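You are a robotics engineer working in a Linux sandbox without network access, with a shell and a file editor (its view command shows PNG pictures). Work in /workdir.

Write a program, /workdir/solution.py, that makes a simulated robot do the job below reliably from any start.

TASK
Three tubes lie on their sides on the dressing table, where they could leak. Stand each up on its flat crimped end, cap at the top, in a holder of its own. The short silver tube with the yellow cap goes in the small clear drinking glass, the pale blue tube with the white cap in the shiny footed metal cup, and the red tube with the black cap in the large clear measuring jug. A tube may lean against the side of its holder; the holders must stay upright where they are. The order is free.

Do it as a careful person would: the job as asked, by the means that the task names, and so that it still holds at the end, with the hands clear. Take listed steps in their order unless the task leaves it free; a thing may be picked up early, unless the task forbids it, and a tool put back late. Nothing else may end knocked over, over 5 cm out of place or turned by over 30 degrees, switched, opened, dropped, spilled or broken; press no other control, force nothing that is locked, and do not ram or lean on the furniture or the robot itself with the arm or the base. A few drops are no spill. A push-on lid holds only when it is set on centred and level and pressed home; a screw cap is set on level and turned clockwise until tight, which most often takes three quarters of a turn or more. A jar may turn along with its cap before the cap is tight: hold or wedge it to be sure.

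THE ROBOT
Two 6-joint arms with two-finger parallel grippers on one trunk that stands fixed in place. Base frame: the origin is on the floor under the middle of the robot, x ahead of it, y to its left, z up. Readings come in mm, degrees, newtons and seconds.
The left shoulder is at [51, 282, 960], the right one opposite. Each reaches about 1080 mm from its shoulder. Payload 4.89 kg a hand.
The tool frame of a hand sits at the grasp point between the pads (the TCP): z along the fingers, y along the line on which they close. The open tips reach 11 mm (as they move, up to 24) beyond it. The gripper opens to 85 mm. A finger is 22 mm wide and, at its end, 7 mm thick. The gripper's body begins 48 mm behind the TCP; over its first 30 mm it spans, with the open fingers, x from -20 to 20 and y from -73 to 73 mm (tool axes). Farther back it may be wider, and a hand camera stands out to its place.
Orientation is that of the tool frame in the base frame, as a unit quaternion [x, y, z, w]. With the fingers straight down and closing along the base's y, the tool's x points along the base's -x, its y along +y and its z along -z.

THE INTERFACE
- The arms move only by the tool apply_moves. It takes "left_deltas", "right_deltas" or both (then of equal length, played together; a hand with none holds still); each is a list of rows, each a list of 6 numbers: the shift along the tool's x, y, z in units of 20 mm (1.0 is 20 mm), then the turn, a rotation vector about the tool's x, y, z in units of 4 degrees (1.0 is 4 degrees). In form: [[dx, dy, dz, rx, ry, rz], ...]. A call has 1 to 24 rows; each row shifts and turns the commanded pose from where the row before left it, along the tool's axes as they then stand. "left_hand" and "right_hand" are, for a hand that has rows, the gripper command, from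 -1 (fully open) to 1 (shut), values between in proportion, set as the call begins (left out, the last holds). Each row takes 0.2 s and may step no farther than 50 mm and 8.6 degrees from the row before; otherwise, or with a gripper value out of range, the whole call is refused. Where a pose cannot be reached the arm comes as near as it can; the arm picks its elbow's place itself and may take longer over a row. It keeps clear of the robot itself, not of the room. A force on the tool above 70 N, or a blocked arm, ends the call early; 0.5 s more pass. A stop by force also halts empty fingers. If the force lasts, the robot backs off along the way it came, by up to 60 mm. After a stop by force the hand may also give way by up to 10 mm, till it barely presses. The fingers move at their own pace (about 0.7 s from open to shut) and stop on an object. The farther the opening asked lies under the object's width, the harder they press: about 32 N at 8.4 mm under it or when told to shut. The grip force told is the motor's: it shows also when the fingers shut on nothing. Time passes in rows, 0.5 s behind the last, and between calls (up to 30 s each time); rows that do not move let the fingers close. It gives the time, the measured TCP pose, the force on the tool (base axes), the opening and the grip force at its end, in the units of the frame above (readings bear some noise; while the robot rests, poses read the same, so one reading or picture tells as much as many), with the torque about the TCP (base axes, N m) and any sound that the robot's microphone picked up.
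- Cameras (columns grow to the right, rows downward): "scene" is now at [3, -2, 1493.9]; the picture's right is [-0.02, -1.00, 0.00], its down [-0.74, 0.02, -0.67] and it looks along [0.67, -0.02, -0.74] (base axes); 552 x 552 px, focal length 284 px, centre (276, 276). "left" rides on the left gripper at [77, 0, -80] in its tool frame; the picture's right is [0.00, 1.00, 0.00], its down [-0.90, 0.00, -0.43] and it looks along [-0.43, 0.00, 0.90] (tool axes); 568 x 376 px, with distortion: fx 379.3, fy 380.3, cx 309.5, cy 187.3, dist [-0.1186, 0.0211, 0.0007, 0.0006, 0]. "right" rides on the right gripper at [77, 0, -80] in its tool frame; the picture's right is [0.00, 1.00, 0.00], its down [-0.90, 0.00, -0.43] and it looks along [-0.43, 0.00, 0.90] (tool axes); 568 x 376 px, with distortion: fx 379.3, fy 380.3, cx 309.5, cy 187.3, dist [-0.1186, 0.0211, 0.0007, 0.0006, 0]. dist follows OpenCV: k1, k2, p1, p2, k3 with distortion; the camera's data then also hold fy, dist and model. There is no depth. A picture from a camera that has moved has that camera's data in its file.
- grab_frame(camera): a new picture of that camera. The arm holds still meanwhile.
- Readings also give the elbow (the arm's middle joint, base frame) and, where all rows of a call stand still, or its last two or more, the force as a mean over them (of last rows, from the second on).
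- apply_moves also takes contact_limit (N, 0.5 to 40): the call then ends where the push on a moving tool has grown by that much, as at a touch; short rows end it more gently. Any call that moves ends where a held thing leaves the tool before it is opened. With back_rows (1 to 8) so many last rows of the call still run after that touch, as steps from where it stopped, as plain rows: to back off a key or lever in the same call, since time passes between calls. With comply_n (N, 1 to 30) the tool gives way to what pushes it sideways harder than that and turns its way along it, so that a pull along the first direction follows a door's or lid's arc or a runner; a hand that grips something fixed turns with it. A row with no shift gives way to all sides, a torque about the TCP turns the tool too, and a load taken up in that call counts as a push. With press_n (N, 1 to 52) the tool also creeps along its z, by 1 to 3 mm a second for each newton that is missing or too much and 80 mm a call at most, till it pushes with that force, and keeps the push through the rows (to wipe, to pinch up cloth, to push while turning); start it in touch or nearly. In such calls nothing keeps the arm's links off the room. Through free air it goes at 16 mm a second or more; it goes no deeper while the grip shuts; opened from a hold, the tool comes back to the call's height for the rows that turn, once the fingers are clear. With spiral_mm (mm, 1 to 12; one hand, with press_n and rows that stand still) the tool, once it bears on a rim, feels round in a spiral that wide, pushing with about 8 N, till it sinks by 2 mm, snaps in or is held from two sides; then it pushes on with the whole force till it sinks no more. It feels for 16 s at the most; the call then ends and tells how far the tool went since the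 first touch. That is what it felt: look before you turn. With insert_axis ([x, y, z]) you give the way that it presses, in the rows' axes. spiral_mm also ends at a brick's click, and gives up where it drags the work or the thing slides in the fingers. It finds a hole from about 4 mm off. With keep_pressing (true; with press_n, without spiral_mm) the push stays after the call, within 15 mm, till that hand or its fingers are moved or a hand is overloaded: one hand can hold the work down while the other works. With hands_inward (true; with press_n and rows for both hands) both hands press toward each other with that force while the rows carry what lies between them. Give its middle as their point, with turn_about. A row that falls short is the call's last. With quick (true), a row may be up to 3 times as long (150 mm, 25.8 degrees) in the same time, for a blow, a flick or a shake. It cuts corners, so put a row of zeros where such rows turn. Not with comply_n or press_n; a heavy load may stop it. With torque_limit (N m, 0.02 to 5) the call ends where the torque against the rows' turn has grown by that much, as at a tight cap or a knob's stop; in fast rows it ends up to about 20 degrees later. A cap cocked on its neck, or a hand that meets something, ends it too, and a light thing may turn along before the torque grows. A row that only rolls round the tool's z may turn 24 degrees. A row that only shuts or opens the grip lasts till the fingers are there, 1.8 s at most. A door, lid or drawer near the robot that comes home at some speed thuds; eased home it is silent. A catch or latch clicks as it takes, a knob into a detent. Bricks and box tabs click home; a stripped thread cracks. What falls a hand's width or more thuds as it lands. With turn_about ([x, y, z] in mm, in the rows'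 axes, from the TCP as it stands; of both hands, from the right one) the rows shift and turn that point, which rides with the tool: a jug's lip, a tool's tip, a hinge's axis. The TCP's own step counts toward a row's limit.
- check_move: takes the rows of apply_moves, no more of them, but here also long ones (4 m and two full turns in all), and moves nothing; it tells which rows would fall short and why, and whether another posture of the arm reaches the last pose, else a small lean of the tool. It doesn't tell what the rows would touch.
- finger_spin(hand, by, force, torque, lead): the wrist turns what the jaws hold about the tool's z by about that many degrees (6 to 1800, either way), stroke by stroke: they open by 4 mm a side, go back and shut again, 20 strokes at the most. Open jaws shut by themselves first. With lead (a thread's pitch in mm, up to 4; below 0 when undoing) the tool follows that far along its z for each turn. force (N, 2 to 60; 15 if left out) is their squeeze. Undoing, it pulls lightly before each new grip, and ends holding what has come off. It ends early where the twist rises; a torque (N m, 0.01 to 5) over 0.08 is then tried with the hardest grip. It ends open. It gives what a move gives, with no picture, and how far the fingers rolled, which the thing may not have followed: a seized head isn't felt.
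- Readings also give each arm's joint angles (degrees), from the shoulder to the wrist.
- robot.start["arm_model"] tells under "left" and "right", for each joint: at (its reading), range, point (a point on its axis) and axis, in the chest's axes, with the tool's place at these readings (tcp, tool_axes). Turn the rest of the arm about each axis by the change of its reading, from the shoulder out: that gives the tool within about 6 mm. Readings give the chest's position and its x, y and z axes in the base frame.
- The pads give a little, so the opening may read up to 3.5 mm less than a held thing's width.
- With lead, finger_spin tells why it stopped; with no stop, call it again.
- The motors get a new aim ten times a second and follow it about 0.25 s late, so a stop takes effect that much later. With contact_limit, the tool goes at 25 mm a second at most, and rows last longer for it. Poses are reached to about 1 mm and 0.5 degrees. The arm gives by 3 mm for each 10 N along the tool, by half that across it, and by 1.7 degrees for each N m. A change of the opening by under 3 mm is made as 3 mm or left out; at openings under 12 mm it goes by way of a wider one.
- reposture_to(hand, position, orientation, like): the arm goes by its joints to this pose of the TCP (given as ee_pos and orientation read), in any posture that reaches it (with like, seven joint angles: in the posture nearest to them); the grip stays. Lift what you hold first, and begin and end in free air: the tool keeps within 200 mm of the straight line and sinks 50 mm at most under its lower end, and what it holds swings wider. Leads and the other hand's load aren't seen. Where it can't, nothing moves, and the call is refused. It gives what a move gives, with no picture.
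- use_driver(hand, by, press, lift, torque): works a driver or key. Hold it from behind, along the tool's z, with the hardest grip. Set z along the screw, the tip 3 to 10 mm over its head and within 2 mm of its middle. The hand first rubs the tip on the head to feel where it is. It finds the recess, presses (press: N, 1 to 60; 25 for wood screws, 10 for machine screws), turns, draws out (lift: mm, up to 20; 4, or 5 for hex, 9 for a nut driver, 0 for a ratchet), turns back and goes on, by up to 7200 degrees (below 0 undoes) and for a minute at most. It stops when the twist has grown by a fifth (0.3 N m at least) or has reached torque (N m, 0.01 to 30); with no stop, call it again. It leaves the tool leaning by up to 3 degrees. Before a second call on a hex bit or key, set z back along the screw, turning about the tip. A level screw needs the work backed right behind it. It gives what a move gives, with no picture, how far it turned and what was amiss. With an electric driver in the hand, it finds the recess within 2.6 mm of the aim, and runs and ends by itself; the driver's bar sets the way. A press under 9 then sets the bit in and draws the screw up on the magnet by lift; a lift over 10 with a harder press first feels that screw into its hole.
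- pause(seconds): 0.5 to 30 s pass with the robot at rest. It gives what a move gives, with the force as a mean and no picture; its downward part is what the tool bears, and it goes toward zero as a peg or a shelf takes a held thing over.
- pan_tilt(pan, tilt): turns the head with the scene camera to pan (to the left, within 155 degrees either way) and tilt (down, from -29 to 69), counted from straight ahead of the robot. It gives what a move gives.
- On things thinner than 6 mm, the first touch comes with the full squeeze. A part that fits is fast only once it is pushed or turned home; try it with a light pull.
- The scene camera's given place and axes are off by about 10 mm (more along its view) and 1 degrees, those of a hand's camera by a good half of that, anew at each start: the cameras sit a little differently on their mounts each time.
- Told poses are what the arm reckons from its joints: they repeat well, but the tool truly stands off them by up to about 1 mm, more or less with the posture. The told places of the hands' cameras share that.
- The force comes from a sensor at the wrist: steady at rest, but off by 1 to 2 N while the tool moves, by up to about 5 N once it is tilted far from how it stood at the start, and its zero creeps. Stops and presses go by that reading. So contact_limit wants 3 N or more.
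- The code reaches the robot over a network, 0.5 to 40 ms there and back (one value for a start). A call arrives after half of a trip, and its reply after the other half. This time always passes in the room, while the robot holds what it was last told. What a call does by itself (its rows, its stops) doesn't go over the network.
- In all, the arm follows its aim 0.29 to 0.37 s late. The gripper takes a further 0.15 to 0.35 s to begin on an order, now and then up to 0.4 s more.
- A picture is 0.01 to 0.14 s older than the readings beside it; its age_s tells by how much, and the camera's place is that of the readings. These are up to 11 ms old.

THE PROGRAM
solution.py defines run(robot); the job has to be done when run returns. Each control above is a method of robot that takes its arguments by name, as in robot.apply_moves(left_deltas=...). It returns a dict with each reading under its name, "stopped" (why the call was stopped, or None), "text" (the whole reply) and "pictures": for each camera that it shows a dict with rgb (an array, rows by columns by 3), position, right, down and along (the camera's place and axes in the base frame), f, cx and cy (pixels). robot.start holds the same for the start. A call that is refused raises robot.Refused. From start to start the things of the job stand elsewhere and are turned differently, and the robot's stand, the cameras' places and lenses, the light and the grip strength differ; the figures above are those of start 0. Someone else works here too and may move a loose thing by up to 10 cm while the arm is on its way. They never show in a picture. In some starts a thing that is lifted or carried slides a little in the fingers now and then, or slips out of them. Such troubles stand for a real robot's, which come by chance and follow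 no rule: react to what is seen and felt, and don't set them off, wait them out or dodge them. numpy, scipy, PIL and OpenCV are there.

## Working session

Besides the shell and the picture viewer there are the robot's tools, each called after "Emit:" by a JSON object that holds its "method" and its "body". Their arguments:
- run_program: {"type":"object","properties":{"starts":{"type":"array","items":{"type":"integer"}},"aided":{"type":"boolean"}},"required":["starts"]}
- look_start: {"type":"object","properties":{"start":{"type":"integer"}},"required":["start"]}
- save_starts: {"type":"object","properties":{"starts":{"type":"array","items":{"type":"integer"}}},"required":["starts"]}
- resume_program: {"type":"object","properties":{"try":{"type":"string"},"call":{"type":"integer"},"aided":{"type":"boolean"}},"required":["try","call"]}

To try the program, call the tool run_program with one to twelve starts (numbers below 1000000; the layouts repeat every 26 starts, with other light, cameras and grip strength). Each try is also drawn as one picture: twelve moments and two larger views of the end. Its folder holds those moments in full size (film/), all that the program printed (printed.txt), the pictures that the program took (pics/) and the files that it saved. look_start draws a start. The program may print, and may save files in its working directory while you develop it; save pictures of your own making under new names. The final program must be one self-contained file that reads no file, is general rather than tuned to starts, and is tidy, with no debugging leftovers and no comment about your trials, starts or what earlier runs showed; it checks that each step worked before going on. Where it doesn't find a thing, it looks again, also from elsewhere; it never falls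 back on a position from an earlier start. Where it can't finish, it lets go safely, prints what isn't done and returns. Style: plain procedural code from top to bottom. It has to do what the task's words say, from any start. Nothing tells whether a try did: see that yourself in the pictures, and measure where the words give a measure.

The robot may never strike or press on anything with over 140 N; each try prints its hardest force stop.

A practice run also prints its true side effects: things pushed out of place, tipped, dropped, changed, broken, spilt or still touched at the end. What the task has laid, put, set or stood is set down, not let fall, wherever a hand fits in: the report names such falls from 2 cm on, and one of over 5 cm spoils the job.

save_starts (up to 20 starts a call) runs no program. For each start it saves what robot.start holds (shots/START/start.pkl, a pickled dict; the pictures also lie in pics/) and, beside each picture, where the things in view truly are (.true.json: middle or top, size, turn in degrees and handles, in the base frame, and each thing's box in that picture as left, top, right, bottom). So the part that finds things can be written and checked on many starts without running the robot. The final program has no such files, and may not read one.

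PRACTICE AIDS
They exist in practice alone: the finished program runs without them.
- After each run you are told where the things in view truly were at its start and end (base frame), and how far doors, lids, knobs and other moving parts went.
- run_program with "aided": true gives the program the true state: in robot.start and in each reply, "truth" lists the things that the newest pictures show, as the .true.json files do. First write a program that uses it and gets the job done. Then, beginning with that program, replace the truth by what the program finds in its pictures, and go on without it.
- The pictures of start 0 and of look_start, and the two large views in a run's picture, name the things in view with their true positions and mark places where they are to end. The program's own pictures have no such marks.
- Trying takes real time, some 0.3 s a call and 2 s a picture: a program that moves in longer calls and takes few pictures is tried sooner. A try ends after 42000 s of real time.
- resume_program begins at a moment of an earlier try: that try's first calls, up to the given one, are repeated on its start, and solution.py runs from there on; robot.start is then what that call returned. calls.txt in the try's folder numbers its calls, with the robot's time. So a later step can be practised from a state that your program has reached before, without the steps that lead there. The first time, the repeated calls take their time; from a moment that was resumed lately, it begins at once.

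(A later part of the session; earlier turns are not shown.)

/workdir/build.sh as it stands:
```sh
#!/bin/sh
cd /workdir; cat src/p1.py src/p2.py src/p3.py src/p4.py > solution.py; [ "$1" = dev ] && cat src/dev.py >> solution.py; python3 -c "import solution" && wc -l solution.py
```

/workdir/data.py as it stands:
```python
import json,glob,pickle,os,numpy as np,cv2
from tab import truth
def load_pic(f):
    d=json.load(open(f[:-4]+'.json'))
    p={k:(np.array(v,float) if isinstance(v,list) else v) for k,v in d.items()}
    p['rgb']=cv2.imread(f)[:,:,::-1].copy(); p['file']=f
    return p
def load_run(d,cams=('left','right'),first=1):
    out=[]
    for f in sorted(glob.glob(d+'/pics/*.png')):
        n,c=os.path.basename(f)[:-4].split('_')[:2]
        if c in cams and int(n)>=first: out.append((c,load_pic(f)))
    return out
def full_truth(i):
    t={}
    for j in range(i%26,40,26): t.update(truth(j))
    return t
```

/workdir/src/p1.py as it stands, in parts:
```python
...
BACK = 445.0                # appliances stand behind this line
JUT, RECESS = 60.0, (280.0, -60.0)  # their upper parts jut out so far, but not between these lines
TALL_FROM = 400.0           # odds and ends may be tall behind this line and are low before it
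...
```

```bash
cd /workdir && cat src/p3.py
```

```text
# ---------------------------------------------------------------- the arms and the room

def arm_at(hand, angles):
    """The tool's pose at these joint angles, and the places of the elbow and the three wrist joints."""
    side, a = SIDE[hand], np.moveaxis(angles, -1, 0)
    elbow = shift(*SHOULDER * (1, side, 1)) @ turn("z", -side * a[0]) @ turn("y", a[1]) @ shift(z=UPPER_ARM)
    first = elbow @ turn("y", a[2]) @ shift(z=FOREARM)
    second = first @ turn("y", 90 - a[3]) @ shift(y=-side * WRIST_ASIDE)
    third = second @ shift(z=WRIST_LINK) @ turn("z", side * (a[4] - 90)) @ turn("y", 90.0)
    tool = third @ turn("z", -side * a[5]) @ shift(z=HAND_LENGTH)
    return tool, np.stack([joint[..., :3, 3] for joint in (elbow, first, second, third)], -2)


def angles_for(hand, tool):
    """The joint angles for a tool pose, elbow up; out of reach, the elbow comes out straight."""
    side, x, z = SIDE[hand], tool[..., :3, 0], tool[..., :3, 2]
    wrist = tool[..., :3, 3] - HAND_LENGTH * z - SHOULDER * (1, side, 1)
    offset = np.arcsin(np.minimum(WRIST_ASIDE / np.linalg.norm(wrist[..., :2], axis=-1), 1.0))
    swing = np.arctan2(wrist[..., 1], wrist[..., 0]) + side * offset
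    ahead = np.stack([np.cos(swing), np.sin(swing), 0 * swing], -1)
    aside = np.cross(UP, ahead)
    link = unit(np.cross(z, aside))
    out, up = dot(wrist - WRIST_LINK * link, ahead), dot(wrist - WRIST_LINK * link, UP)
    bend = np.arccos(np.clip((out ** 2 + up ** 2 - UPPER_ARM ** 2 - FOREARM ** 2) / (2 * UPPER_ARM * FOREARM), -1, 1))
    lift = np.arctan2(out, up) - np.arctan2(FOREARM * np.sin(bend), UPPER_ARM + FOREARM * np.cos(bend))
    pitch = lift + bend + np.pi / 2 - np.arctan2(dot(link, ahead), dot(link, UP))
    roll = np.arctan2(dot(x, np.cross(link, z)), -dot(x, link))
    return np.degrees(np.stack([-side * swing, lift, bend, pitch, np.arccos(-side * dot(z, aside)), -side * roll], -1))


def slack(angles):
    """How far the joint nearest to an end of its range is from there."""
    return np.minimum(angles - JOINT_RANGES[:, 0], JOINT_RANGES[:, 1] - angles).min(-1)


def balls_at(hand, angles, opening, held=None):
    """Centres and radii of balls that cover hand, camera, wrist, forearm and a held tube."""
    gap, tip = opening / 2, tip_reach(opening)
    finger = np.array([(11, gap + 4, tip, 0), (5, gap + 6, tip - 7, 7), (4, gap + 6, tip - 19, 9), (4, gap + 9, tip - 32, 11),
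                       (4, gap + 18, tip - 46, 15), (5, gap / 2 + 35, -48, 16), (5, 53, -77, 18)])
    balls = [finger * (face, side, 1, 1) for face in (1, -1) for side in (1, -1)]
    balls += [(0, 0, -75, 30), (-42, 0, -102, 26), (50, 0, -115, 22), (81, 0, -99, 32)]
    balls += [(0, 0, z, 42) for z in range(-115, -240, -30)]
    if held:
        balls.append(np.c_[axis_points(held["name"], held["in_hand"], 8), np.full(8, TUBES[held["name"]]["crimp"])])
    balls = np.vstack(balls)
    tool, joints = arm_at(hand, angles)
    on_arm = np.array([(1 - share, share, 0, 0) for share in np.linspace(0, 1, 7)] + [(0, 0.5, 0.5, 0), (0, 0, 1, 0), (0, 0, 0, 1)])
    centres = np.concatenate([carried(tool, balls[:, :3]), on_arm @ joints], -2)
    return centres, np.r_[balls[:, 3], np.full(len(on_arm), 65.0)]


def block(start, end, radius, top=np.inf, bottom=-np.inf, ring=0.0):
    """An upright block round a line on the table, its heights from the top; with ring, a hollow one."""
    return np.asarray(start[:2], float), np.asarray(end[:2], float), radius, top, bottom, ring


def blocks_around(world, hand, but):
    """The walls, the appliances at the back, the other arm at rest and the things of the job but one."""
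    front, middle, far = world["front"], world["middle"], 3000.0
    blocks = [block((front + BACK + far, -far), (front + BACK + far, far), far),
              block(SHOULDER * (1, -SIDE[hand], 1), rest_pose(other(hand))[:3, 3], 150.0)]
    for side, wall, recess in zip(SIDE.values(), WALLS, RECESS):
        blocks += [block((-far, middle + wall + side * far), (far, middle + wall + side * far), far),
                   block((front + BACK, middle + recess + side * JUT), (front + BACK, side * far), JUT, 300.0, 170.0)]
    for name, pose in world["things"].items():
        if name in HOLDERS:
            place, (heights, radii) = pose[:3, 3], np.transpose(HOLDERS[name]["profile"])
            blocks += [block(place, place, radii.max(), heights[-1] - 25), block(place, place, 1.5, heights[-1], ring=radii[-1] - 1.5)]
        elif name != but:
            ends = axis_points(name, pose)
            blocks.append(block(*ends, TUBES[name]["crimp"], ends[:, 2].max() - TABLE_Z + TUBES[name]["cap"]))
        if name == "jug":
            blocks += [block(*carried(pose, np.array([(60, 0, 0), (91, 0, 0)])), 13.0, 132.0),
                       block(*carried(pose, np.array([(-62, -8, 0), (-62, 8, 0)])), 10.0, 146.0, 110.0)]
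    return blocks


def apart(level, upright):
    """The distance from a block, given how far outside it one is on the level and upright."""
    return np.hypot(np.maximum(level, 0), np.maximum(upright, 0)) + np.minimum(np.maximum(level, upright), 0)


def from_clutter(world, kind, points):
    """How far points are, on the level, from the low or the tall odds and ends on the table."""
    cells = (points[..., :2] - (world["front"], world["middle"] - TABLE_WIDTH / 2)) / CELL
    i, j = np.moveaxis(np.clip(cells.round(), 0, np.subtract(world[kind].shape, 1)).astype(int), -1, 0)
    return world[kind][i, j]


def from_obstacles(world, hand, but, points):
    """How far points are from whatever stands on or round the table."""
    height = points[..., 2] - TABLE_Z
    nearest = apart(from_clutter(world, "tall", points) - 10, height - TALL)
    for start, end, radius, top, bottom, ring in blocks_around(world, hand, but):
        line, offset = end - start, points[..., :2] - start
        offset = offset - np.clip(offset @ line / (line @ line + 1e-9), 0, 1)[..., None] * line
        level = abs(np.hypot(offset[..., 0], offset[..., 1]) - ring) - radius
        nearest = np.minimum(nearest, apart(level, np.maximum(height - top, bottom - height)))
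    return nearest


def room_at(world, hand, angles):
    """How much room the arm has, as it is now, at these joint angles, keeping above the low odds and ends."""
    held = held_by(world, hand)
    centres, radii = balls_at(hand, angles, world["readings"][hand + "_width"], held)
    gaps = np.minimum(from_obstacles(world, hand, held and held["name"], centres), centres[..., 2] - TABLE_Z - LOW)
    return np.where(slack(angles) > -4, (gaps - radii).min(-1), -np.inf)


def overhang(world, hand, tools):
    """How far a held tube is, at these tool poses, outside the part of the table that would catch it."""
    held = held_by(world, hand)
    if not held:
        return 0.0
    x, y, _ = axis_points(held["name"], tools @ held["in_hand"], 3)[:, 1].T
    return np.maximum(world["front"] + 80 - x, 0) + np.maximum(abs(y - world["middle"]) - TABLE_WIDTH / 2 + 80, 0)


def held_by(world, hand):
    return world["held"] if world["held"] and world["held"]["hand"] == hand else None


def other(hand):
    return "right" if hand == "left" else "left"


def rest_pose(hand):
    return hand_pose(420.0, SIDE[hand] * 420.0, 1200.0, 0.0, 0.0)


# ---------------------------------------------------------------- planning

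def route(world, hand, start, goal, margin):
    """Joint angles at the corners of a short way between two tool poses that keeps a margin, or None."""
    back, pull, inward, rise = combinations((0, 60), (0, 40, 110, 220), (0, 120), (0, 60, 130, 220))
    stops = []
    for end in (start, goal):
        poses = moved(end @ shift(z=-back), np.c_[-pull, -SIDE[hand] * inward, rise])
        angles = angles_for(hand, poses)
        room = room_at(world, hand, np.linspace(angles[0], angles, 12))
        clear = (room[-1] > margin) & (room.min(0) > min(room[0, 0] - 1.5, margin))
        lengths = np.linalg.norm(angles - angles[0], axis=1) + overhang(world, hand, poses)
        stops.append([(angles[0], angles[i], lengths[i]) for i in np.flatnonzero(clear)])
    ways = sorted(itertools.product(*stops), key=lambda way: way[0][2] + way[1][2] + np.linalg.norm(way[0][1] - way[1][1]))
    for (first, second, _), (last, third, _) in ways[:800]:
        if room_at(world, hand, np.linspace(second, third, 50)).min() > margin:
            return np.array([first, second, third, last])
    return route(world, hand, start, goal, margin / 2) if margin / 2 > TIGHT else None


def effort(world, hand, name, tools, opening, rise):
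    """The cost of working on a tube at these tool poses, with ways up and back; infinite where it can't be done."""
    line = [moved(tools, up * UP) for up in np.linspace(0.0, rise, 5)] + [tools @ shift(z=-back) for back in (25.0, 60.0, READY)]
    angles = angles_for(hand, np.array(line))
    spare = slack(angles).min(0)
    costs = np.where(spare > 0, 10 * ramp(spare, 20.0, 0.0), np.inf)
    centres, radii = balls_at(hand, angles[:, spare > 0], opening)
    room = (from_obstacles(world, hand, name, centres) - radii).min(0)
    height = centres[..., 2] - radii - TABLE_Z
    clutter = np.where(height < LOW, from_clutter(world, "low", centres) - radii, np.inf).min((0, 2))
    crowding = 15 * (ramp(room, np.minimum(12 + radii, 35), TIGHT) ** 2).sum(1) + 40 * ramp(clutter, 6.0, -10.0)
    clear = (room > TIGHT) & (height.min(0) > np.where(radii > 20, 12.0, 0.0))
    costs[spare > 0] += np.where(clear.all(1), crowding, np.inf)
    return costs


def grasp_at(name, pose, below, yaw, tilt, roll):
    """The tool pose that takes a lying tube so far below the middle of its cap, as deep as the table allows."""
    cap, point = TUBES[name]["cap"], pose[..., :3, 3] - np.asarray(below)[..., None] * pose[..., :3, 2]
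    tool = moved(turn("z", heading_of(pose[..., :3, 2]) + yaw) @ turn("x", roll) @ turn("y", 180.0 - tilt), point)
    x, y, z = np.moveaxis(abs(tool[..., 2, :3]), -1, 0)
    depth = np.minimum((point[..., 2] - TABLE_Z - SKIM - 11 * x - (cap + 12) * y) / z, 11.0)
    return tool @ shift(z=depth - tip_reach(2 * cap))


def in_hand_after(name, pose, below, yaw, tilt, roll):
    """The tube's pose in the tool frame once the fingers have shut and turned it square."""
    return np.linalg.inv(grasp_at(name, pose, below, 180 * np.round(yaw / 180), tilt, roll)) @ pose


def width_at(name, below):
    """How wide a tube is between pads set so far below the middle of its cap."""
    tube = TUBES[name]
    return 2 * (tube["cap"] if below < 22 else np.interp(below + 10, (14, tube["length"]), (tube["neck"], tube["crimp"])))


def grasp_costs(world, hand, name, pose, below, yaw, tilt, roll):
    """The cost of grips. It is higher where the pads barely pass the tube's axis, where they would turn
    the tube against something, and where they have failed before."""
    tools = grasp_at(name, pose, below, yaw, tilt, roll)
    corners = [(x, 0, tip_reach(2 * TUBES[name]["cap"])) for x in (-11, 11)]
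    bite = carried(np.linalg.inv(pose) @ tools, np.array(corners))[..., 0].max(-1)
    costs = effort(world, hand, name, tools, width_at(name, below) + SPREAD, LIFT)
    squared = tools @ in_hand_after(name, pose, below, yaw, tilt, roll)
    before, after = (from_obstacles(world, hand, name, axis_points(name, tube, 6)) for tube in (pose, squared))
    costs += 6 * np.maximum(np.minimum(before, TUBES[name]["crimp"] + 4) - after, 0).max(-1)
    for place in world["failed"]:
        costs += 40 * (np.linalg.norm(tools[..., :3, 3] - place, axis=-1) < 15)
    return costs + np.where(bite > 2, 50 * ramp(bite, 12.0, 2.0), np.inf) + abs((yaw + 90) % 180 - 90) + 0.7 * abs(roll)


def hover_height(holder):
    return HOLDERS[holder]["profile"][-1][0] - HOLDERS[holder]["floor"] + HOVER


def stand_costs(world, hand, name, in_hand):
    """Poses for a tube in its holder, and the cost of each for a tube held so."""
    holder = TUBES[name]["holder"]
    targets = standing(name, world["things"][holder], np.arange(0.0, 360.0, 10.0), HOLDERS[holder]["lean"], HOLDERS[holder]["foot"])
    return targets, effort(world, hand, name, targets @ np.linalg.inv(in_hand), 2 * TUBES[name]["cap"] + RELEASE, hover_height(holder))


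def cap_costs(world, hand, name, poses, yaws, rolls):
    """Grips on the cap, and for each of a stack of lying poses their cost up to standing the tube."""
    yaw, tilt, roll = combinations(yaws, np.arange(-54.0, -14.0, 6.0), rolls)
    in_hand = in_hand_after(name, poses[0], ON_CAP, 0.0, *np.reshape([tilt, roll], (2, len(yaws), -1))[:, 0])
    ahead = np.tile(stand_costs(world, hand, name, in_hand[:, None])[1].min(1), len(yaws)) + 0.5 * abs(tilt + 42)
    return np.c_[yaw, tilt, roll], grasp_costs(world, hand, name, poses[:, None], ON_CAP, yaw, tilt, roll) + ahead


def free_spots(world, hand, name):
    """The roomiest poses for a tube on the table, some for each heading."""
    heading, ahead, aside = combinations(np.arange(0, 360, 30), np.arange(60, 320, 40), np.arange(-520, 521, 40))
    spots = lying(name, world["front"] + ahead, world["middle"] + aside, heading)
    points = carried(spots, np.linspace(-TUBES[name]["length"], 40.0, 9)[:, None] * UP)
    room = np.minimum(from_obstacles(world, hand, name, points) - 20, from_clutter(world, "low", points)).min(1)
    inside = points[..., 0].min(1) - world["front"]
    worth = np.minimum(room, 70) + 0.3 * np.minimum(inside, 90) - 0.05 * abs(aside)
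    ranked = [i for i in np.argsort(-worth) if room[i] > 30 and inside[i] > 15]
    return spots[[i for each in np.unique(heading) for i in [i for i in ranked if heading[i] == each][:12]]]


def lay_costs(world, hand, name, in_hand, pose, spots):
    """The cost of bringing a tube held so from a pose to each of these spots."""
    carrying = 0.02 * np.linalg.norm(step_between(pose, spots), axis=-1) + 0.1 * np.maximum(world["front"] + 130 - spots[:, 0, 3], 0)
    tools = moved(spots @ np.linalg.inv(in_hand), 4 * UP)
    return carrying + effort(world, hand, name, tools, 2 * TUBES[name]["crimp"] + RELEASE, LIFT)


def plan_by_cap(world, hand, name):
    """The cheapest way to take a tube by its cap and stand it."""
    grips, costs = cap_costs(world, hand, name, world["things"][name][None], (0, -8, 8), (0, -10, 10))
    return dict(cost=costs.min(), hand=hand, name=name, grip=(ON_CAP, *grips[costs.argmin()]), spot=None)


def plan_by_body(world, hand, name):
    """The cheapest way to take a tube anywhere and lay it where it can be taken by its cap, or else in the open."""
    pose, grips, costs = world["things"][name], [], []
    turns = combinations(np.add.outer((0, 180), (-16, -8, 0, 8, 16)).ravel(), (-48, -39, -30, -18, -6, 6, 18, 30, 39), (0, -10, 10, -18, 18))
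    for below in (ON_CAP, 35.0, 48.0, 62.0, 76.0, 90.0):
        grips += [(below, *grip) for grip in turns.T]
        costs += list(grasp_costs(world, hand, name, pose, below, *turns) + 15 * (below > ON_CAP) + 0.2 * abs(turns[1]))
    best, spots = np.argsort(costs)[:30], free_spots(world, hand, name)
    if len(spots) == 0 or np.isinf(min(costs)):
        return dict(cost=np.inf)
    grips, costs = np.array(grips)[best], np.array(costs)[best]
    ahead = np.min([cap_costs(world, taker, name, spots, (0,), (0,))[1].min(1) for taker in SIDE], 0)
    ahead = np.minimum(ahead, ahead.min() + 3 * DETOUR)
    total = costs[:, None] + lay_costs(world, hand, name, in_hand_after(name, pose, *grips.T)[:, None], pose, spots) + ahead
    grip, spot = np.unravel_index(total.argmin(), total.shape)
    return dict(cost=total.min() + DETOUR, hand=hand, name=name, grip=grips[grip], spot=spots[spot])


def best_plan(world, names):
    """The cheapest next step for one of these tubes, or None."""
    plans = [plan_by_cap(world, hand, name) for name in names for hand in SIDE]
    if all(plan["cost"] > DETOUR for plan in plans):
        plans += [plan_by_body(world, hand, name) for name in names for hand in SIDE]
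    return min((plan for plan in plans if np.isfinite(plan["cost"])), key=lambda plan: plan["cost"], default=None)


def viewpoints(world, hand, point, near):
    """Clear tool poses from which the camera sees a point, past a held tube, nearest to a pose first."""
    heading, tilt, aside = combinations(np.arange(0, 360, 15), (-15, 0, 15, 30), (-105, 105) if held_by(world, hand) else (0,))
    poses = hand_pose(*point, heading, tilt) @ shift(10.0, aside, -250.0)
    angles = angles_for(hand, poses)
    clear = (room_at(world, hand, angles) > MARGIN + 10) & (slack(angles) > 0)
    costs = np.linalg.norm(angles - angles_for(hand, near), axis=1) + overhang(world, hand, poses)
    return poses[clear][np.argsort(costs[clear])]
```

```bash
cd /workdir && cat src/p4.py; cat src/dev.py
```

```text
# ---------------------------------------------------------------- moving

def tool_pose(world, hand):
    pose = shift(*world["readings"][hand + "_ee_pos"])
    pose[:3, :3] = Rotation.from_quat(world["readings"][hand + "_orientation"]).as_matrix()
    return pose


def distance(a, b):
    return np.linalg.norm(a[:3, 3] - b[:3, 3])


def require(condition, trouble):
    if not condition:
        raise RuntimeError(trouble)


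def release_record(world):
    """Note that the held tube has left the hand, about where the hand is."""
    held, world["held"] = world["held"], None
    world["things"][held["name"]] = tool_pose(world, held["hand"]) @ held["in_hand"]


def play(world, paths, **options):
    """Lead hands through lists of poses, one a row, and let them settle. Returns why they stopped, or None."""
    count, rows = max(map(len, paths.values())) + 1, {}
    for hand, path in paths.items():
        poses = np.array([tool_pose(world, hand), *path] + [path[-1]] * (count - len(path)))
        rows[hand + "_deltas"] = step_between(poses[:-1], poses[1:]) / (20, 20, 20, 4, 4, 4)
    for first in range(0, count, 24):
        reply = world["robot"].apply_moves(**{key: part[first:first + 24].tolist() for key, part in rows.items()}, **options)
        world["readings"].update(reply)
        held = world["held"]
        if held and reply[held["hand"] + "_grip_force"] < 2:
            release_record(world)
            raise RuntimeError(f"the {held['name']} slipped out of the fingers")
        if reply["stopped"]:
            return reply["stopped"]
    return None


def row_count(steps, stride):
    """How many rows it takes for the longest of these steps."""
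    return max(np.linalg.norm(steps[..., :3], axis=-1).max() / stride, np.linalg.norm(steps[..., 3:], axis=-1).max() / 7.0)


def joint_line(hand, first, last):
    """The tool's poses along a straight line in joint angles, with a rest at the end."""
    poses = arm_at(hand, np.linspace(first, last, 21))[0]
    count = int(20 * row_count(step_between(poses[:-1], poses[1:]), 35.0)) + 1
    return list(arm_at(hand, np.linspace(first, last, count + 1)[1:])[0]) + [poses[-1]]


def swing(world, goals):
    """Move hands, high over the table, straight in their joints."""
    stopped = play(world, {hand: joint_line(hand, angles_for(hand, tool_pose(world, hand)), angles_for(hand, goal))
                           for hand, goal in goals.items()})
    require(not stopped, f"an arm was held up: {stopped}")


def travel(world, hand, goal):
    """Move a hand to a pose round all that is in the way."""
    corners = route(world, hand, tool_pose(world, hand), goal, MARGIN)
    require(corners is not None, "there is no clear way for the arm")
    legs = [joint_line(hand, a, b) for a, b in zip(corners, corners[1:]) if abs(a - b).max() > 1e-6]
    stopped = play(world, {hand: sum(legs, []) + [goal]})
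    require(not stopped and distance(tool_pose(world, hand), goal) < 6, f"the arm was held up: {stopped}")


def glide(world, hand, goal, stride=15.0, **options):
    """Move a hand along a straight line. Returns why it stopped, or None."""
    start = tool_pose(world, hand)
    whole = step_between(start, goal)
    shares = np.linspace(0.0, 1.0, int(row_count(whole, stride)) + 2)[1:]
    return play(world, {hand: start @ step(shares[:, None] * whole)}, **options)


def set_fingers(world, hand, opening):
    rows = [[0.0] * 6] * 3
    world["readings"].update(world["robot"].apply_moves(**{hand + "_deltas": rows, hand + "_hand": 1 - opening / 42.5}))


def squeeze(world, hand, width, force):
    """Close the fingers in small steps till they press with this force on a thing of this width. Returns whether they do."""
    for opening in width - 2.0 - 3.2 * np.arange(5):
        set_fingers(world, hand, opening)
        if world["readings"][hand + "_grip_force"] > force:
            return abs(world["readings"][hand + "_width"] - width + 2) < 5
    return False


def retire(world):
    """Bring both hands to rest, first straight out of any narrow place."""
    if world["way_out"]:
        hand, pose = world["way_out"]
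        glide(world, hand, pose, 6.0)
    for hand in SIDE:
        if distance(tool_pose(world, hand), rest_pose(hand)) > 6:
            world["way_out"] = hand, moved(tool_pose(world, hand), 50 * UP)
            travel(world, hand, rest_pose(hand))
        world["way_out"] = None
        if not held_by(world, hand) and world["readings"][hand + "_width"] < 80:
            set_fingers(world, hand, 85.0)


# ---------------------------------------------------------------- looking

def take_picture(world, hand):
    picture = world["robot"].grab_frame(camera=hand)["pictures"][hand]
    view = new_view(picture, hand, tool_pose(world, hand), world["readings"][hand + "_width"])
    hide_hand(world, view, 25)
    return view


def hide_hand(world, view, margin):
    hide_fingers(view, margin)
    held = held_by(world, view["hand"])
    if held:
        hide_thing(view, shape_of(held["name"]), view["tool"] @ held["in_hand"], margin)


def correct(world, view):
    """Put a view's camera where it truly sits."""
    view["pose"] = view["told"] @ world["mounts"][view["hand"]]
    hide_hand(world, view, 6)


def look(world, hand):
    view = take_picture(world, hand)
    correct(world, view)
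    add_colours(view, world["white"][hand])
    return view


def look_at(world, hand, point, near):
    """A view of a point from close by, or None where the hand can't get one."""
    poses = viewpoints(world, hand, point, near)
    if len(poses) == 0:
        return None
    travel(world, hand, poses[0])
    return look(world, hand)


def calibrate(world, views):
    """Learn the cameras' mounts, the table's place and its colour in each camera from a round of views."""
    world["mounts"] = find_mounts(views)
    for view in views:
        correct(world, view)
    world["front"], world["middle"] = find_table(views)
    world["white"] = {hand: table_colour([view for view in views if view["hand"] == hand], world["front"], world["middle"])
                      for hand in SIDE}
    for view in views:
        add_colours(view, world["white"][view["hand"]])


def take_stock(world, views):
    """Find the holders, the tubes and the odds and ends in these views. Returns what is missing."""
    xs = world["front"] + np.arange(0.0, TABLE_DEPTH, CELL)
    ys = world["middle"] + np.arange(-TABLE_WIDTH / 2, TABLE_WIDTH / 2, CELL)
    wanted = [name for name in [*HOLDERS, *TUBES] if not (world["held"] and world["held"]["name"] == name)]
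    things = world["things"] = {}
    for name in wanted:
        matches = [(find_holder if name in HOLDERS else find_lying)(name, views, xs, ys)]
        if name in TUBES and TUBES[name]["holder"] in things:
            matches.append(find_standing(name, views, things[TUBES[name]["holder"]]))
        if any(map(believed, matches)):
            things[name] = max(filter(believed, matches), key=merit)["pose"]
    clutter = find_clutter(views, xs, ys, things)
    world["low"] = CELL * distance_transform_edt(~clutter)
    world["tall"] = CELL * distance_transform_edt(~(clutter & (xs > world["front"] + TALL_FROM)[:, None]))
    return [name for name in wanted if name not in things]


def survey(world):
    """Look the whole table over with both hands; if something is missing, look again from closer by."""
    views = []
    for x, y, z, heading, tilt in SURVEY:
        swing(world, {hand: hand_pose(x, side * y, z, side * heading, tilt) for hand, side in SIDE.items()})
        views += [take_picture(world, hand) for hand in SIDE]
    swing(world, {hand: rest_pose(hand) for hand in SIDE})
    calibrate(world, views)
    if take_stock(world, views):
        for hand, side in SIDE.items():
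            for ahead, aside in ((120, 480), (330, 480), (330, 160), (120, 160)):
                point = (world["front"] + ahead, world["middle"] + side * aside, TABLE_Z + 60)
                views.append(look_at(world, hand, point, tool_pose(world, hand)))
            travel(world, hand, rest_pose(hand))
        take_stock(world, [view for view in views if view])


def confirm(world, name, view):
    """Make sure that a holder or a lying tube is still in its place, and note that place more closely."""
    pose = world["things"][name]
    match = fit(shape_of(name), pose, [view], (2.5, 2.5, 0, 0, 0, 0) if name in HOLDERS else (0, 2.5, 2.5, 1.5, 0, 0))
    require(match["edges"] > 0.48 and distance(match["pose"], pose) < 9, f"the {name} is no longer where it was")
    world["things"][name] = match["pose"]


def is_inside(world, holder):
    """Whether the camera sees the holder's rim round the held tube."""
    pose = world["things"][holder]
    match = fit(shape_of(holder), pose, [look(world, world["held"]["hand"])], (2.5, 2.5, 2, 1, 1, 0))
    return match["edges"] > 0.36 and distance(match["pose"], pose) < 14


def seen_in_hand(world):
    """The held tube's pose in the tool frame as the camera sees it, for it may have slid or swung; or None."""
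    held = world["held"]
    view = look(world, held["hand"])
    hide_fingers(view, 6)
    shape, pads = shape_of(held["name"]), view["tool"] @ shift(z=15.0)
    in_pads = np.linalg.inv(pads) @ view["tool"] @ held["in_hand"]
    same = fit(shape, pads @ in_pads, [view], (0.7, 0.7, 1, 0.7, 0.4, 0))
    swung, along, across = combinations((-4, 0, 4), np.arange(-16, 17, 4), (-6, -3, 0, 3, 6))
    groups = [pads @ turn("y", angle + swung) @ in_pads @ shift(x=across, z=along)
              for angle in np.arange(-72.0, 73.0, 12.0)]
    shifted = best_fit(shape, groups, [view], (2, 0.7, 2, 0.7, 2, 0))
    match = shifted if shifted["edges"] > same["edges"] + 0.12 else same
    return np.linalg.inv(view["tool"]) @ match["pose"] if match["edges"] > 0.45 else None


def check_hold(world):
    in_hand = seen_in_hand(world)
    require(in_hand is not None, f"the {world['held']['name']} can't be made out in the fingers")
    world["held"]["in_hand"] = in_hand


# ---------------------------------------------------------------- the job

def is_standing(world, name):
    return name in world["things"] and world["things"][name][2, 2] > 0.8


def pick(world, plan):
    """Take a lying tube with the planned grip and lift it."""
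    hand, name, grip = plan["hand"], plan["name"], plan["grip"]
    tool, width = grasp_at(name, world["things"][name], *grip), width_at(name, grip[0])
    world["failed"].append(tool[:3, 3])
    set_fingers(world, hand, width + SPREAD)
    travel(world, hand, tool @ shift(z=-READY))
    world["way_out"] = hand, tool @ shift(z=-READY)
    for back in (45.0, 0.0):
        confirm(world, name, look(world, hand))
        tool = grasp_at(name, world["things"][name], *grip)
        glide(world, hand, tool @ shift(z=-back), 4.0, contact_limit=5.0)
        require(distance(tool_pose(world, hand), tool) < back + 4, f"the fingers met something on their way to the {name}")
    if not squeeze(world, hand, width, FIRM if grip[0] == ON_CAP else GENTLE):
        set_fingers(world, hand, width + SPREAD)
        raise RuntimeError(f"the fingers didn't close on the {name} as they should")
    world["failed"].pop()
    origin = world["things"].pop(name)
    world["held"] = dict(hand=hand, name=name, in_hand=in_hand_after(name, origin, *grip),
                         origin=origin, spot=plan["spot"], tries=0)
    world["way_out"] = hand, moved(tool, LIFT * UP)
    glide(world, hand, moved(tool, LIFT * UP), 8.0)
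    world["way_out"] = None


def lower_near(world, tool):
    """Bring the held tube down to just above the tool pose at which it should touch. Returns whether it got there."""
    hand = world["held"]["hand"]
    world["way_out"] = hand, tool_pose(world, hand)
    return not glide(world, hand, moved(tool, NEAR * UP), 3.0, contact_limit=4.0)


def touch_down(world, tool):
    """Lower the held tube slowly till it touches. Returns whether it does so at about this tool pose."""
    hand = world["held"]["hand"]
    glide(world, hand, moved(tool, -NEAR * UP), 1.0, contact_limit=3.0)
    return abs(tool_pose(world, hand)[2, 3] - tool[2, 3]) < NEAR - 3


def let_go(world):
    hand = world["held"]["hand"]
    release_record(world)
    set_fingers(world, hand, world["readings"][hand + "_width"] + RELEASE + 2)
    world["way_out"] = hand, tool_pose(world, hand) @ shift(z=-60.0)


def stand(world):
    """Stand the held tube in its holder."""
    held = world["held"]
    hand, name, holder = held["hand"], held["name"], TUBES[held["name"]]["holder"]
    require(holder in world["things"], f"the {holder} isn't to be seen")
    check_hold(world)
    targets, costs = stand_costs(world, hand, name, held["in_hand"])
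    turning = angles_for(hand, targets @ np.linalg.inv(held["in_hand"])) - angles_for(hand, tool_pose(world, hand))
    choice = (costs + 0.02 * np.linalg.norm(turning, axis=1)).argmin()
    require(np.isfinite(costs[choice]), f"the hand can't get at the {holder}")
    rise = hover_height(holder) * UP

    above = moved(targets[choice] @ np.linalg.inv(held["in_hand"]), rise)
    view = look_at(world, hand, world["things"][holder][:3, 3] + 60 * UP, above)
    if view:
        confirm(world, holder, view)
    travel(world, hand, above)
    check_hold(world)
    targets, costs = stand_costs(world, hand, name, held["in_hand"])
    require(np.isfinite(costs[choice]), f"the {name} has shifted in the fingers")
    tool = targets[choice] @ np.linalg.inv(held["in_hand"])
    glide(world, hand, moved(tool, rise))

    require(lower_near(world, tool), f"the {name} met something on its way into the {holder}")
    inside = is_inside(world, holder)
    require(touch_down(world, tool), f"the {name} didn't come to rest on the floor of the {holder}")
    require(inside or is_inside(world, holder), f"the {holder} isn't round the {name}")
    let_go(world)


def lay(world):
    """Lay the held tube on its planned spot, failing that on a free one, and in the end back where it came from."""
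    held = world["held"]
    hand, name, last_try = held["hand"], held["name"], held["tries"] > TRIES + 2
    in_hand = seen_in_hand(world)
    if in_hand is not None and dot(in_hand[:3, 2], held["in_hand"][:3, 2]) < np.cos(np.radians(12.0)):
        held["in_hand"] = in_hand
    spot = held["origin"]
    if not last_try:
        planned = held["spot"] is not None and held["tries"] == 1
        spots = held["spot"][None] if planned else free_spots(world, hand, name)
        costs = lay_costs(world, hand, name, held["in_hand"], tool_pose(world, hand) @ held["in_hand"], spots)
        require(np.isfinite(costs).any(), f"there is no room to lay the {name} down")
        spot = spots[costs.argmin()]
    tool = spot @ np.linalg.inv(held["in_hand"])
    travel(world, hand, moved(tool, LIFT * UP))
    lower_near(world, tool)
    require(touch_down(world, tool) or last_try, f"the {name} didn't come to rest on the table")
    let_go(world)


def put_down(world):
    """Stand the held tube; lay it down if that was the plan or standing it has failed again and again."""
    held = world["held"]
    held["tries"] += 1
    if held["spot"] is None and held["tries"] <= TRIES:
        stand(world)
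    else:
        lay(world)


def still_lying(world):
    return [name for name, tube in TUBES.items()
            if name in world["things"] and tube["holder"] in world["things"] and not is_standing(world, name)]


def run(robot):
    world = dict(robot=robot, readings=dict(robot.start), things={}, held=None, way_out=None, failed=[])
    for number in range(ROUNDS + TRIES + 4):
        try:
            if "low" in world:
                retire(world)
            survey(world)
            if not world["held"]:
                plan = best_plan(world, still_lying(world)) if number < ROUNDS else None
                if plan is None:
                    break
                pick(world, plan)
            put_down(world)
        except (RuntimeError, ValueError, robot.Refused) as trouble:
            print(f"Looking again: {trouble}.")
    for name, tube in TUBES.items():
        if is_standing(world, name):
            print(f"The {name} stands in the {tube['holder']}.")
        else:
            print(f"Not done: the {name} isn't seen standing in the {tube['holder']}.")


# ---- development layer (not part of the final program)
import time as _time, pickle as _pickle
_W = {}
_N = [0]
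def _log(*a):
    with open('log.txt', 'a') as f:
        print('%6.1f' % _W.get('w', {}).get('readings', {}).get('clock', 0), *a, file=f)
def _r(x, n=1): return np.round(np.asarray(x, float), n).tolist()
def _ps(p): return '%s h%.0f t%.0f' % (_r(p[:3, 3]), heading_of(p[:3, 2]) if p[2, 2] < .9999 else heading_of(p[:3, 0]), np.degrees(np.arccos(np.clip(p[2, 2], -1, 1))))
def _draw(v, shape, p, tag):
    im = np.ascontiguousarray((v['rgb'][:, :, ::-1] * (0.7 + 0.3 * v['seen'])[..., None]).astype(np.uint8))
    pts, _ = outline(shape, (np.linalg.inv(p) @ v['pose'])[:3, 3])
    for u in project(v, carried(p, pts)): cv2.circle(im, (int(round(u[0])), int(round(u[1]))), 1, (0, 255, 0), -1)
    cv2.putText(im, tag, (3, 30), 0, 0.5, (0, 0, 255), 1)
    _N[0] += 1; cv2.imwrite('o%02d.jpg' % _N[0], im)
_last = []
def _wrap(name):
    def deco(f):
        old = globals()[name]; globals()[name] = lambda *a, **k: f(old, *a, **k)
    return deco
@_wrap('fit')
def _(old, shape, pose, views, *a, **k):
    m = old(shape, pose, views, *a, **k); _last.append((shape, pose, views, m)); del _last[:-9]; return m
@_wrap('confirm')
def _(old, world, name, view, *a):
    p0 = world['things'][name]; del _last[:]
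    try: return old(world, name, view, *a)
    finally:
        if _last:
            s, p, v, m = max(_last, key=lambda x: merit(x[3]))
            t = '%s e%.2f c%.2f d%s' % (name, m['edges'], m['colours'], _r(step_between(p0, m['pose']), 0))
            _draw(view, s, m['pose'], t); _log('confirm o%02d' % _N[0], t)
@_wrap('is_inside')
def _(old, world, name):
    p0 = world['things'][name]; del _last[:]
    try: return old(world, name)
    finally:
        if _last:
            s, p, v, m = _last[0]
            t = '%s e%.2f c%.2f d%s' % (name, m['edges'], m['colours'], _r(step_between(p0, m['pose']), 0))
            _draw(v[0], s, m['pose'], t); _log('confirm o%02d' % _N[0], t)
@_wrap('seen_in_hand')
def _(old, world, *a):
    h = world['held']; p0 = h['in_hand']; del _last[:]
    r = old(world, *a)
    s, p, v, m0 = _last[0]; m = max((x[3] for x in _last[1:]), key=merit)
    t = '%s same %.2f wide %.2f d%s' % (h['name'], m0['edges'], m['edges'], None if r is None else _r(step_between(p0, r), 0))
    _draw(v[0], s, v[0]['tool'] @ (p0 if r is None else r), t); _log('hold o%02d' % _N[0], t, 'w', world['readings'][h['hand'] + '_width'])
    return r
for _n in ('find_holder', 'find_lying', 'find_standing'):
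    @_wrap(_n)
    def _(old, name, *a, _n=_n):
        m = old(name, *a); _W.setdefault('found', []).append('%s:%s %.2f/%.2f' % (name[:3], _n[5], m['edges'], m['colours'])); return m
@_wrap('take_stock')
def _(old, world, views):
    _W['w'] = world; r = old(world, views)
    _log('stock', world['front'], world['middle'], ' '.join(_W.pop('found')), 'MISSING' if r else '', r or '')
    _log('   ', ' | '.join(n[:3] + ' ' + _ps(p) for n, p in world['things'].items()))
    _W['k'] = _W.get('k', 0) + 1
    if _W['k'] == 1: _pickle.dump({k: v for k, v in world.items() if k not in ('robot', 'readings')}, open('world.pkl', 'wb'))
    return r
@_wrap('best_plan')
def _(old, world, names):
    p = old(world, names)
    _log('PLAN', p and (p['name'], p['hand'], _r(p['grip'], 0), round(p['cost']), None if p['spot'] is None else _ps(p['spot']))); return p
@_wrap('play')
def _(old, world, paths, **k):
    _W['w'] = world
    try: s = old(world, paths, **k)
    except RuntimeError:
        R = world['readings']; _log('DROP', R['stopped'], [(R[h + '_ee_pos'], R[h + '_width'], R[h + '_grip_force']) for h in paths], R['text'][-200:].replace('\n', ' ') if 'thud' in R['text'] else ''); raise
    if s and 'as was asked' not in s: _log('STOP', s[:120], [_r(world['readings'][h + '_force']) for h in paths])
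    return s
@_wrap('squeeze')
def _(old, world, hand, width, force):
    r = old(world, hand, width, force)
    _log('squeeze', hand, _r(width), world['readings'][hand + '_width'], world['readings'][hand + '_grip_force'], r)
    return r
@_wrap('touch_down')
def _(old, world, tool):
    h = world['held']['hand']; r = old(world, tool); _log('lower %.1f' % (tool_pose(world, h)[2, 3] - tool[2, 3])); return r
ROUNDS = 18
_print = print
def print(*a, **k):
    if 'file' not in k: _log('PRINT', *a)
    if 'file' in k or not a[0].startswith('The'): _print(*a, **k)
```

```bash
cd /workdir && sed -i 's/^JUT, RECESS = 60.0, (280.0, -60.0) /JUT, RECESS = 50.0, (350.0, -100.0) /' src/p1.py && grep -n "^JUT" src/p1.py && ./build.sh dev && cat dr.sh && cat st.py && ls runs | tail -40
```

```text
28:JUT, RECESS = 50.0, (350.0, -100.0)  # their upper parts jut out so far, but not between these lines
1251 solution.py
#!/bin/bash
n=$(( ($#+1)/2 )); (python3 ev2.py "${@:1:$n}" > v/a.txt & python3 ev2.py "${@:$((n+1))}" > v/b.txt; wait); cat v/a.txt v/b.txt | sed 's/  */ /g; s/\[ /[/g; s/RELAY->/R/g; s/\. / /g; s/\.\]/]/g; s/ [0-9]s\b//g'
from ev2 import *
WS=[world_of(sorted(glob.glob('runs/01[234]_start%d'%i))[-1]) for i in range(26)]
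CL=np.mean([w['low']==0 for w in WS],0)>0.45
def layout(seed):
    r=np.random.default_rng(seed); base=WS[r.integers(26)]; f,m=base['front'],base['middle']
    w=dict(front=f,middle=m,things={},held=None,failed=[],readings={'left_width':85.0,'right_width':85.0})
    w['low']=CELL*distance_transform_edt(~CL); w['tall']=CELL*distance_transform_edt(~(CL&(np.arange(0,TABLE_DEPTH,CELL)>TALL_FROM)[:,None]))
    used=[]
    for n in [*HOLDERS,*TUBES]:
        while True:
            o=WS[r.integers(26)]; p=o['things'][n]; c=(axis_points(n,p,3)[1] if n in TUBES else p[:3,3])[:2]-(o['front'],o['middle'])+(f,m)+r.normal(0,20,2)
            h=r.uniform(0,360)
            if n in TUBES:
                L=TUBES[n]['length']/2; p=lying(n,c[0]+L*np.cos(np.radians(h)),c[1]+L*np.sin(np.radians(h)),h)
                P=np.c_[carried(p,np.linspace(-2*L+10,0,10)[:,None]*UP)[:,:2],np.linspace(TUBES[n]['crimp'],TUBES[n]['cap'],10)]
            else:
                p=shift(*c,TABLE_Z)@turn('z',h); P=np.array([[*c,np.max(HOLDERS[n]['profile'],0)[1]]])
                if n=='jug': P=np.vstack([P,[*carried(p,np.array([[88.,0,0]]))[0,:2],14]])
            ok=(P[:,0]-P[:,2]>f+3).all() and (abs(P[:,1]-m)+P[:,2]<645).all() and (from_clutter(w,'low',np.c_[P[:,:2],0*P[:,0]])>P[:,2]-6).all()
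            if ok and all((np.linalg.norm(P[:,None,:2]-Q[:,:2],axis=-1)-P[:,None,2]-Q[:,2]).min()>2 for Q in used): break
        used.append(P); w['things'][n]=p
    return w
if __name__=='__main__':
    for s in (range(*map(int,sys.argv[1].split(':'))) if ':' in sys.argv[1] else map(int,sys.argv[1:])):
        ok,o=dry(layout(s)); print(s,'OK' if ok else 'FAIL',' | '.join(o),flush=True)
005_start7
005_start8
005_start9
006_start3
007_start0
008_start1
009_start1
010_start27
010_start53
011_start1
012_start0
012_start1
012_start2
012_start3
012_start4
012_start7
013_start0
013_start10
013_start11
013_start12
013_start13
013_start14
013_start15
013_start5
013_start8
013_start9
014_start16
014_start17
014_start18
014_start19
014_start2
014_start20
014_start21
014_start22
014_start23
014_start24
014_start25
014_start6
015_start25
016_start19
```

```bash
cd /workdir && cat ev2.py && (timeout 560 python3 st.py 1 6 115 > v/s1.txt & timeout 560 python3 st.py 8 111 > v/s2.txt; wait; cat v/s1.txt v/s2.txt | cut -c1-400)
```

```text
import sys,time,pickle,os
from data import *
exec(''.join(open(f'src/p{k}.py').read() for k in (1,2,3,4)))
CAMT=shift(77,0,-80)@turn('y',-25.42)@turn('z',90)
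TN={'silver tube':'foot cream','blue tube':'hand cream','red tube':'hair gloss','glass':'rinse cup','metal cup':'tumbler','jug':'jug'}
def view_of(c,p,opening=85.0):
    T=np.eye(4); T[:3,:3]=np.stack([p['right'],p['down'],p['along']],1); T[:3,3]=p['position']
    v=new_view(p,c,T@np.linalg.inv(CAMT),opening); hide_fingers(v,25); return v
def world_of(d):
    if os.path.exists(d+'/world.pkl'):
        w=pickle.load(open(d+'/world.pkl','rb')); w['readings']={'left_width':85.0,'right_width':85.0}; w['failed']=[]; return w
    f='v/world_'+os.path.basename(d)+'.pkl'
    if os.path.exists(f):
        w=pickle.load(open(f,'rb')); w['tall']=CELL*distance_transform_edt(~((w['low']==0)&(np.arange(0,TABLE_DEPTH,CELL)>TALL_FROM)[:,None])); return w
    w=dict(things={},held=None,failed=[],readings={'left_width':85.0,'right_width':85.0})
    V=[view_of(c,p) for c,p in load_run(d)[:12]]
    calibrate(w,V); take_stock(w,V); pickle.dump(w,open(f,'wb')); return w
_route=route
def rt(w,h,a,b): return _route(w,h,a,b,MARGIN)
def dry(w,verbose=True):
    out=[]; todo=list(TUBES); ok=True
    for k in range(8):
        if not todo: break
        t0=time.time(); p=best_plan(w,todo)
        if p is None: out.append('NOPLAN '+str(todo)); ok=False; break
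        h,n,g=p['hand'],p['name'],p['grip']; pose=w['things'][n]; tool=grasp_at(n,pose,*g)
        w['readings'][h+'_width']=width_at(n,g[0])+SPREAD
        s='%s %s %s c%.0f'%(n[0],h[0],np.array(g).astype(int),p['cost'])
        if rt(w,h,rest_pose(h),tool@shift(z=-READY)) is None: s+=' NOROUTE1'; ok=False
        ih=in_hand_after(n,pose,*g); w['held']=dict(hand=h,name=n,in_hand=ih); del w['things'][n]; w['readings'][h+'_width']=30.0
        a=moved(tool,LIFT*UP)
        if p['spot'] is None:
            T,c=stand_costs(w,h,n,ih); tg=T[c.argmin()]; hd=TUBES[n]['holder']; b=moved(tg@np.linalg.inv(ih),hover_height(hd)*UP); todo.remove(n)
            vp=viewpoints(w,h,w['things'][hd][:3,3]+60*UP,b)
            if len(vp)==0: s+=' NOVIEW'
            else:
                if rt(w,h,a,vp[0]) is None: s+=' NOROUTE2v'; ok=False
                a=vp[0]
        else: tg=p['spot']; b=moved(tg@np.linalg.inv(ih),LIFT*UP); s+=' RELAY->%s %.0f'%(tg[:2,3].round(),heading_of(tg[:3,2]))
        if rt(w,h,a,b) is None: s+=' NOROUTE2'; ok=False
        w['held']=None; w['things'][n]=tg; w['readings'][h+'_width']=44.0
        if rt(w,h,tg@np.linalg.inv(ih)@shift(z=-60.0),rest_pose(h)) is None: s+=' NOROUTE3'; ok=False
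        out.append(s+' %.0fs'%(time.time()-t0))
    return ok,out
if __name__=='__main__':
  for d in sys.argv[1:]:
    print(d.split('start')[-1],' | '.join(dry(world_of(d))[1]),flush=True)
1 FAIL s l [  3   0 -30  10] c48 0s | r r [3 0 6 0] c67 RELAY->[ 838. -168.] 120 2s | r r [  3   0 -42   0] c5 0s | NOPLAN ['blue tube']
6 FAIL s r [  3   0 -30  10] c57 5s | r l [  3 180   6   0] c58 RELAY->[738.  20.] -60 3s | r r [  3   0 -42   0] c4 0s | NOPLAN ['blue tube']
115 FAIL s l [  3   0 -42 -10] c25 1s | r r [3 0 6 0] c65 RELAY->[ 838. -298.] 120 1s | r r [  3   0 -42   0] c4 0s | NOPLAN ['blue tube']
8 OK b l [  3   0 -18   0] c20 1s | s l [  3   8 -42 -10] c32 0s | r r [3 0 6 0] c73 RELAY->[748. -10.] -120 2s | r r [  3   0 -42   0] c6 1s
111 FAIL s l [  3   0 -42  10] c25 0s | r l [  3 188  18   0] c70 RELAY->[838.  72.] 150 3s | r r [  3   0 -42   0] c4 0s | NOPLAN ['blue tube']
```

```bash
cd /workdir && timeout 570 ./dr.sh runs/013_start* runs/014_start* runs/012_start{1,3,4,7}
```

```text
0 b l [3 0 18 0] c57 R[858 232] -120 | b l [3 0 -42 0] c1 | r r [3 0 -6 0] c58 R[738 -128] -60 | r r [3 0 -42 0] c4 | s l [3 0 18 0] c79 R[818 112] -120 | s r [3 0 -48 0] c22
10 r r [3 0 30 0] c78 R[748 -58] -60 | r r [3 0 -42 0] c4 | b l [90 0 -6 0] c100 R[788 222] 60 | b l [3 0 -42 0] c0 | s l [76 0 -6 0] c136 R[788 142] -150 | s l [3 0 -48 0] c22
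11 s r [3 -8 -48 -10] c56 | b l [3 0 -6 0] c56 R[778 140] 60 | b l [3 0 -42 0] c0 | r r [3 0 30 0] c79 R[778 -20] -60 | r r [3 0 -42 0] c5
12 b l [3 0 -18 0] c13 | r r [3 0 18 0] c65 R[798 -88] 120 | r r [3 0 -42 0] c5 | s l [3 180 -30 0] c87 R[838 112] -90 | s r [3 0 -42 10] c24
13 s r [3 0 -42 10] c33 | b l [3 0 -42 0] c0 | r r [3 0 6 0] c70 R[788 -220] 120 | r r [3 0 -42 0] c5
14 r r [3 8 -42 -10] c60 | b l [90 0 -6 0] c110 R[876 260] -150 | b l [3 0 -42 0] c0 | s l [48 0 -6 0] c129 R[836 220] 150 | s l [3 0 -42 -10] c25
15 b l [3 0 -42 0] c1 | r r [35 180 -18 0] c95 R[798 -248] 150 | r r [3 0 -42 0] c4 | s l [90 172 -39 0] c136 R[838 152] -90 | s r [3 0 -42 10] c24
5 b l [3 0 -42 0] c0 | s l [3 0 -42 -10] c30 | r r [3 0 39 0] c82 R[748 -210] 120 | r r [3 0 -42 0] c5
8 b r [3 0 -30 0] c13 | s l [3 0 -42 10] c22 | r r [3 0 -6 0] c61 R[778 -142] -60 | r r [3 0 -42 0] c5
9 b l [3 0 -18 0] c23 | s r [3 0 -36 10] c31 | r r [3 0 18 0] c66 R[750 -88] 150 | r r [3 0 -42 0] c4
16 b l [3 0 18 0] c65 R[798 142] 60 | b l [3 0 -42 0] c2 | s l [3 -8 30 0] c96 R[838 102] -120 | s r [3 0 -54 0] c22 | r r [3 180 18 -10] c98 R[838 22] -120 | r r [3 0 -42 0] c4
17 b l [3 0 18 0] c58 R[838 302] -120 | b l [3 0 -42 0] c0 | r r [3 196 -30 0] c105 R[758 -138] 90 | r r [3 0 -36 0] c10 | s l [48 0 -6 0] c168 R[758 -98] 90 | s r [3 0 -36 -10] c31
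18 b l [3 0 -42 0] c1 | r r [3 180 6 0] c71 R[748 -170] 150 | r r [3 0 -42 0] c4 | s l [76 0 18 0] c141 R[748 230] 120 | s l [3 0 -42 -10] c24
19 r r [3 0 -42 0] c8 | b l [3 180 -6 0] c74 R[866 352] 150 | b l [3 0 -42 0] c0 | s l [3 0 -42 10] c25
2 s l [3 0 -42 -10] c28 | b l [3 0 18 0] c59 R[778 140] 60 | b l [3 0 -42 0] c0 | r r [90 8 30 0] c148 R[738 20] -60 | r r [3 0 -36 0] c11
20 s r [3 0 -48 -10] c22 | b l [3 0 18 0] c58 R[838 190] -120 | b l [3 0 -42 0] c1 | r r [90 0 -6 0] c118 R[798 -210] 150 | r r [3 0 -42 0] c4
21 s l [3 0 -42 -10] c20 | b l [3 0 18 0] c59 R[788 232] 60 | b l [3 0 -42 0] c0 | r l [3 0 39 0] c75 R[748 192] -90 | r r [3 0 -42 0] c4
22 s l [3 0 -24 -10] c60 | b l [62 0 30 0] c97 R[740 190] 60 | b l [3 0 -42 0] c0 | r r [3 -16 -6 18] c150 R[700 230] -90 | r r [3 0 -42 0] c4
23 s l [3 0 -42 -10] c21 | b l [35 0 18 0] c73 R[868 358] -120 | b l [3 0 -42 0] c0 | r l [3 -8 39 0] c86 R[748 198] -120 | r r [3 0 -42 0] c7
24 b l [3 0 -24 0] c10 | r r [3 -8 -36 0] c19 | s l [3 0 -36 10] c29
25 r r [3 0 -24 0] c47 | b l [3 0 18 0] c57 R[780 218] -90 | b l [3 0 -42 0] c0 | s l [3 0 6 0] c82 R[740 98] 60 | s l [3 0 -48 0] c23
6 r r [3 0 6 0] c68 R[838 -100] 120 | r r [3 0 -42 0] c5 | s r [3 0 39 0] c94 R[798 20] 90 | s l [3 0 -42 -10] c25 | b l [90 0 30 0] c156 R[798 60] 60 | b l [3 0 -36 0] c5
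1 b l [3 0 -30 0] c8 | s l [3 0 -42 10] c24 | r l [35 0 18 0] c88 R[780 110] -120 | r r [3 0 -42 0] c4
3 s l [3 0 -42 -10] c33 | r r [3 0 -24 0] c56 | b l [3 180 -18 0] c58 R[788 358] 150 | b l [3 0 -42 0] c0
4 s l [3 -8 -42 10] c36 | b l [3 0 18 0] c56 R[838 282] 90 | b l [3 0 -42 0] c0 | r r [3 -8 30 0] c88 R[838 -198] 120 | r r [3 0 -42 0] c5
7 b l [3 0 -42 0] c8 | r r [3 0 18 0] c78 R[748 -162] 150 | r r [3 0 -42 0] c4 | s l [35 0 18 0] c97 R[788 238] -150 | s l [3 0 -54 0] c22
```

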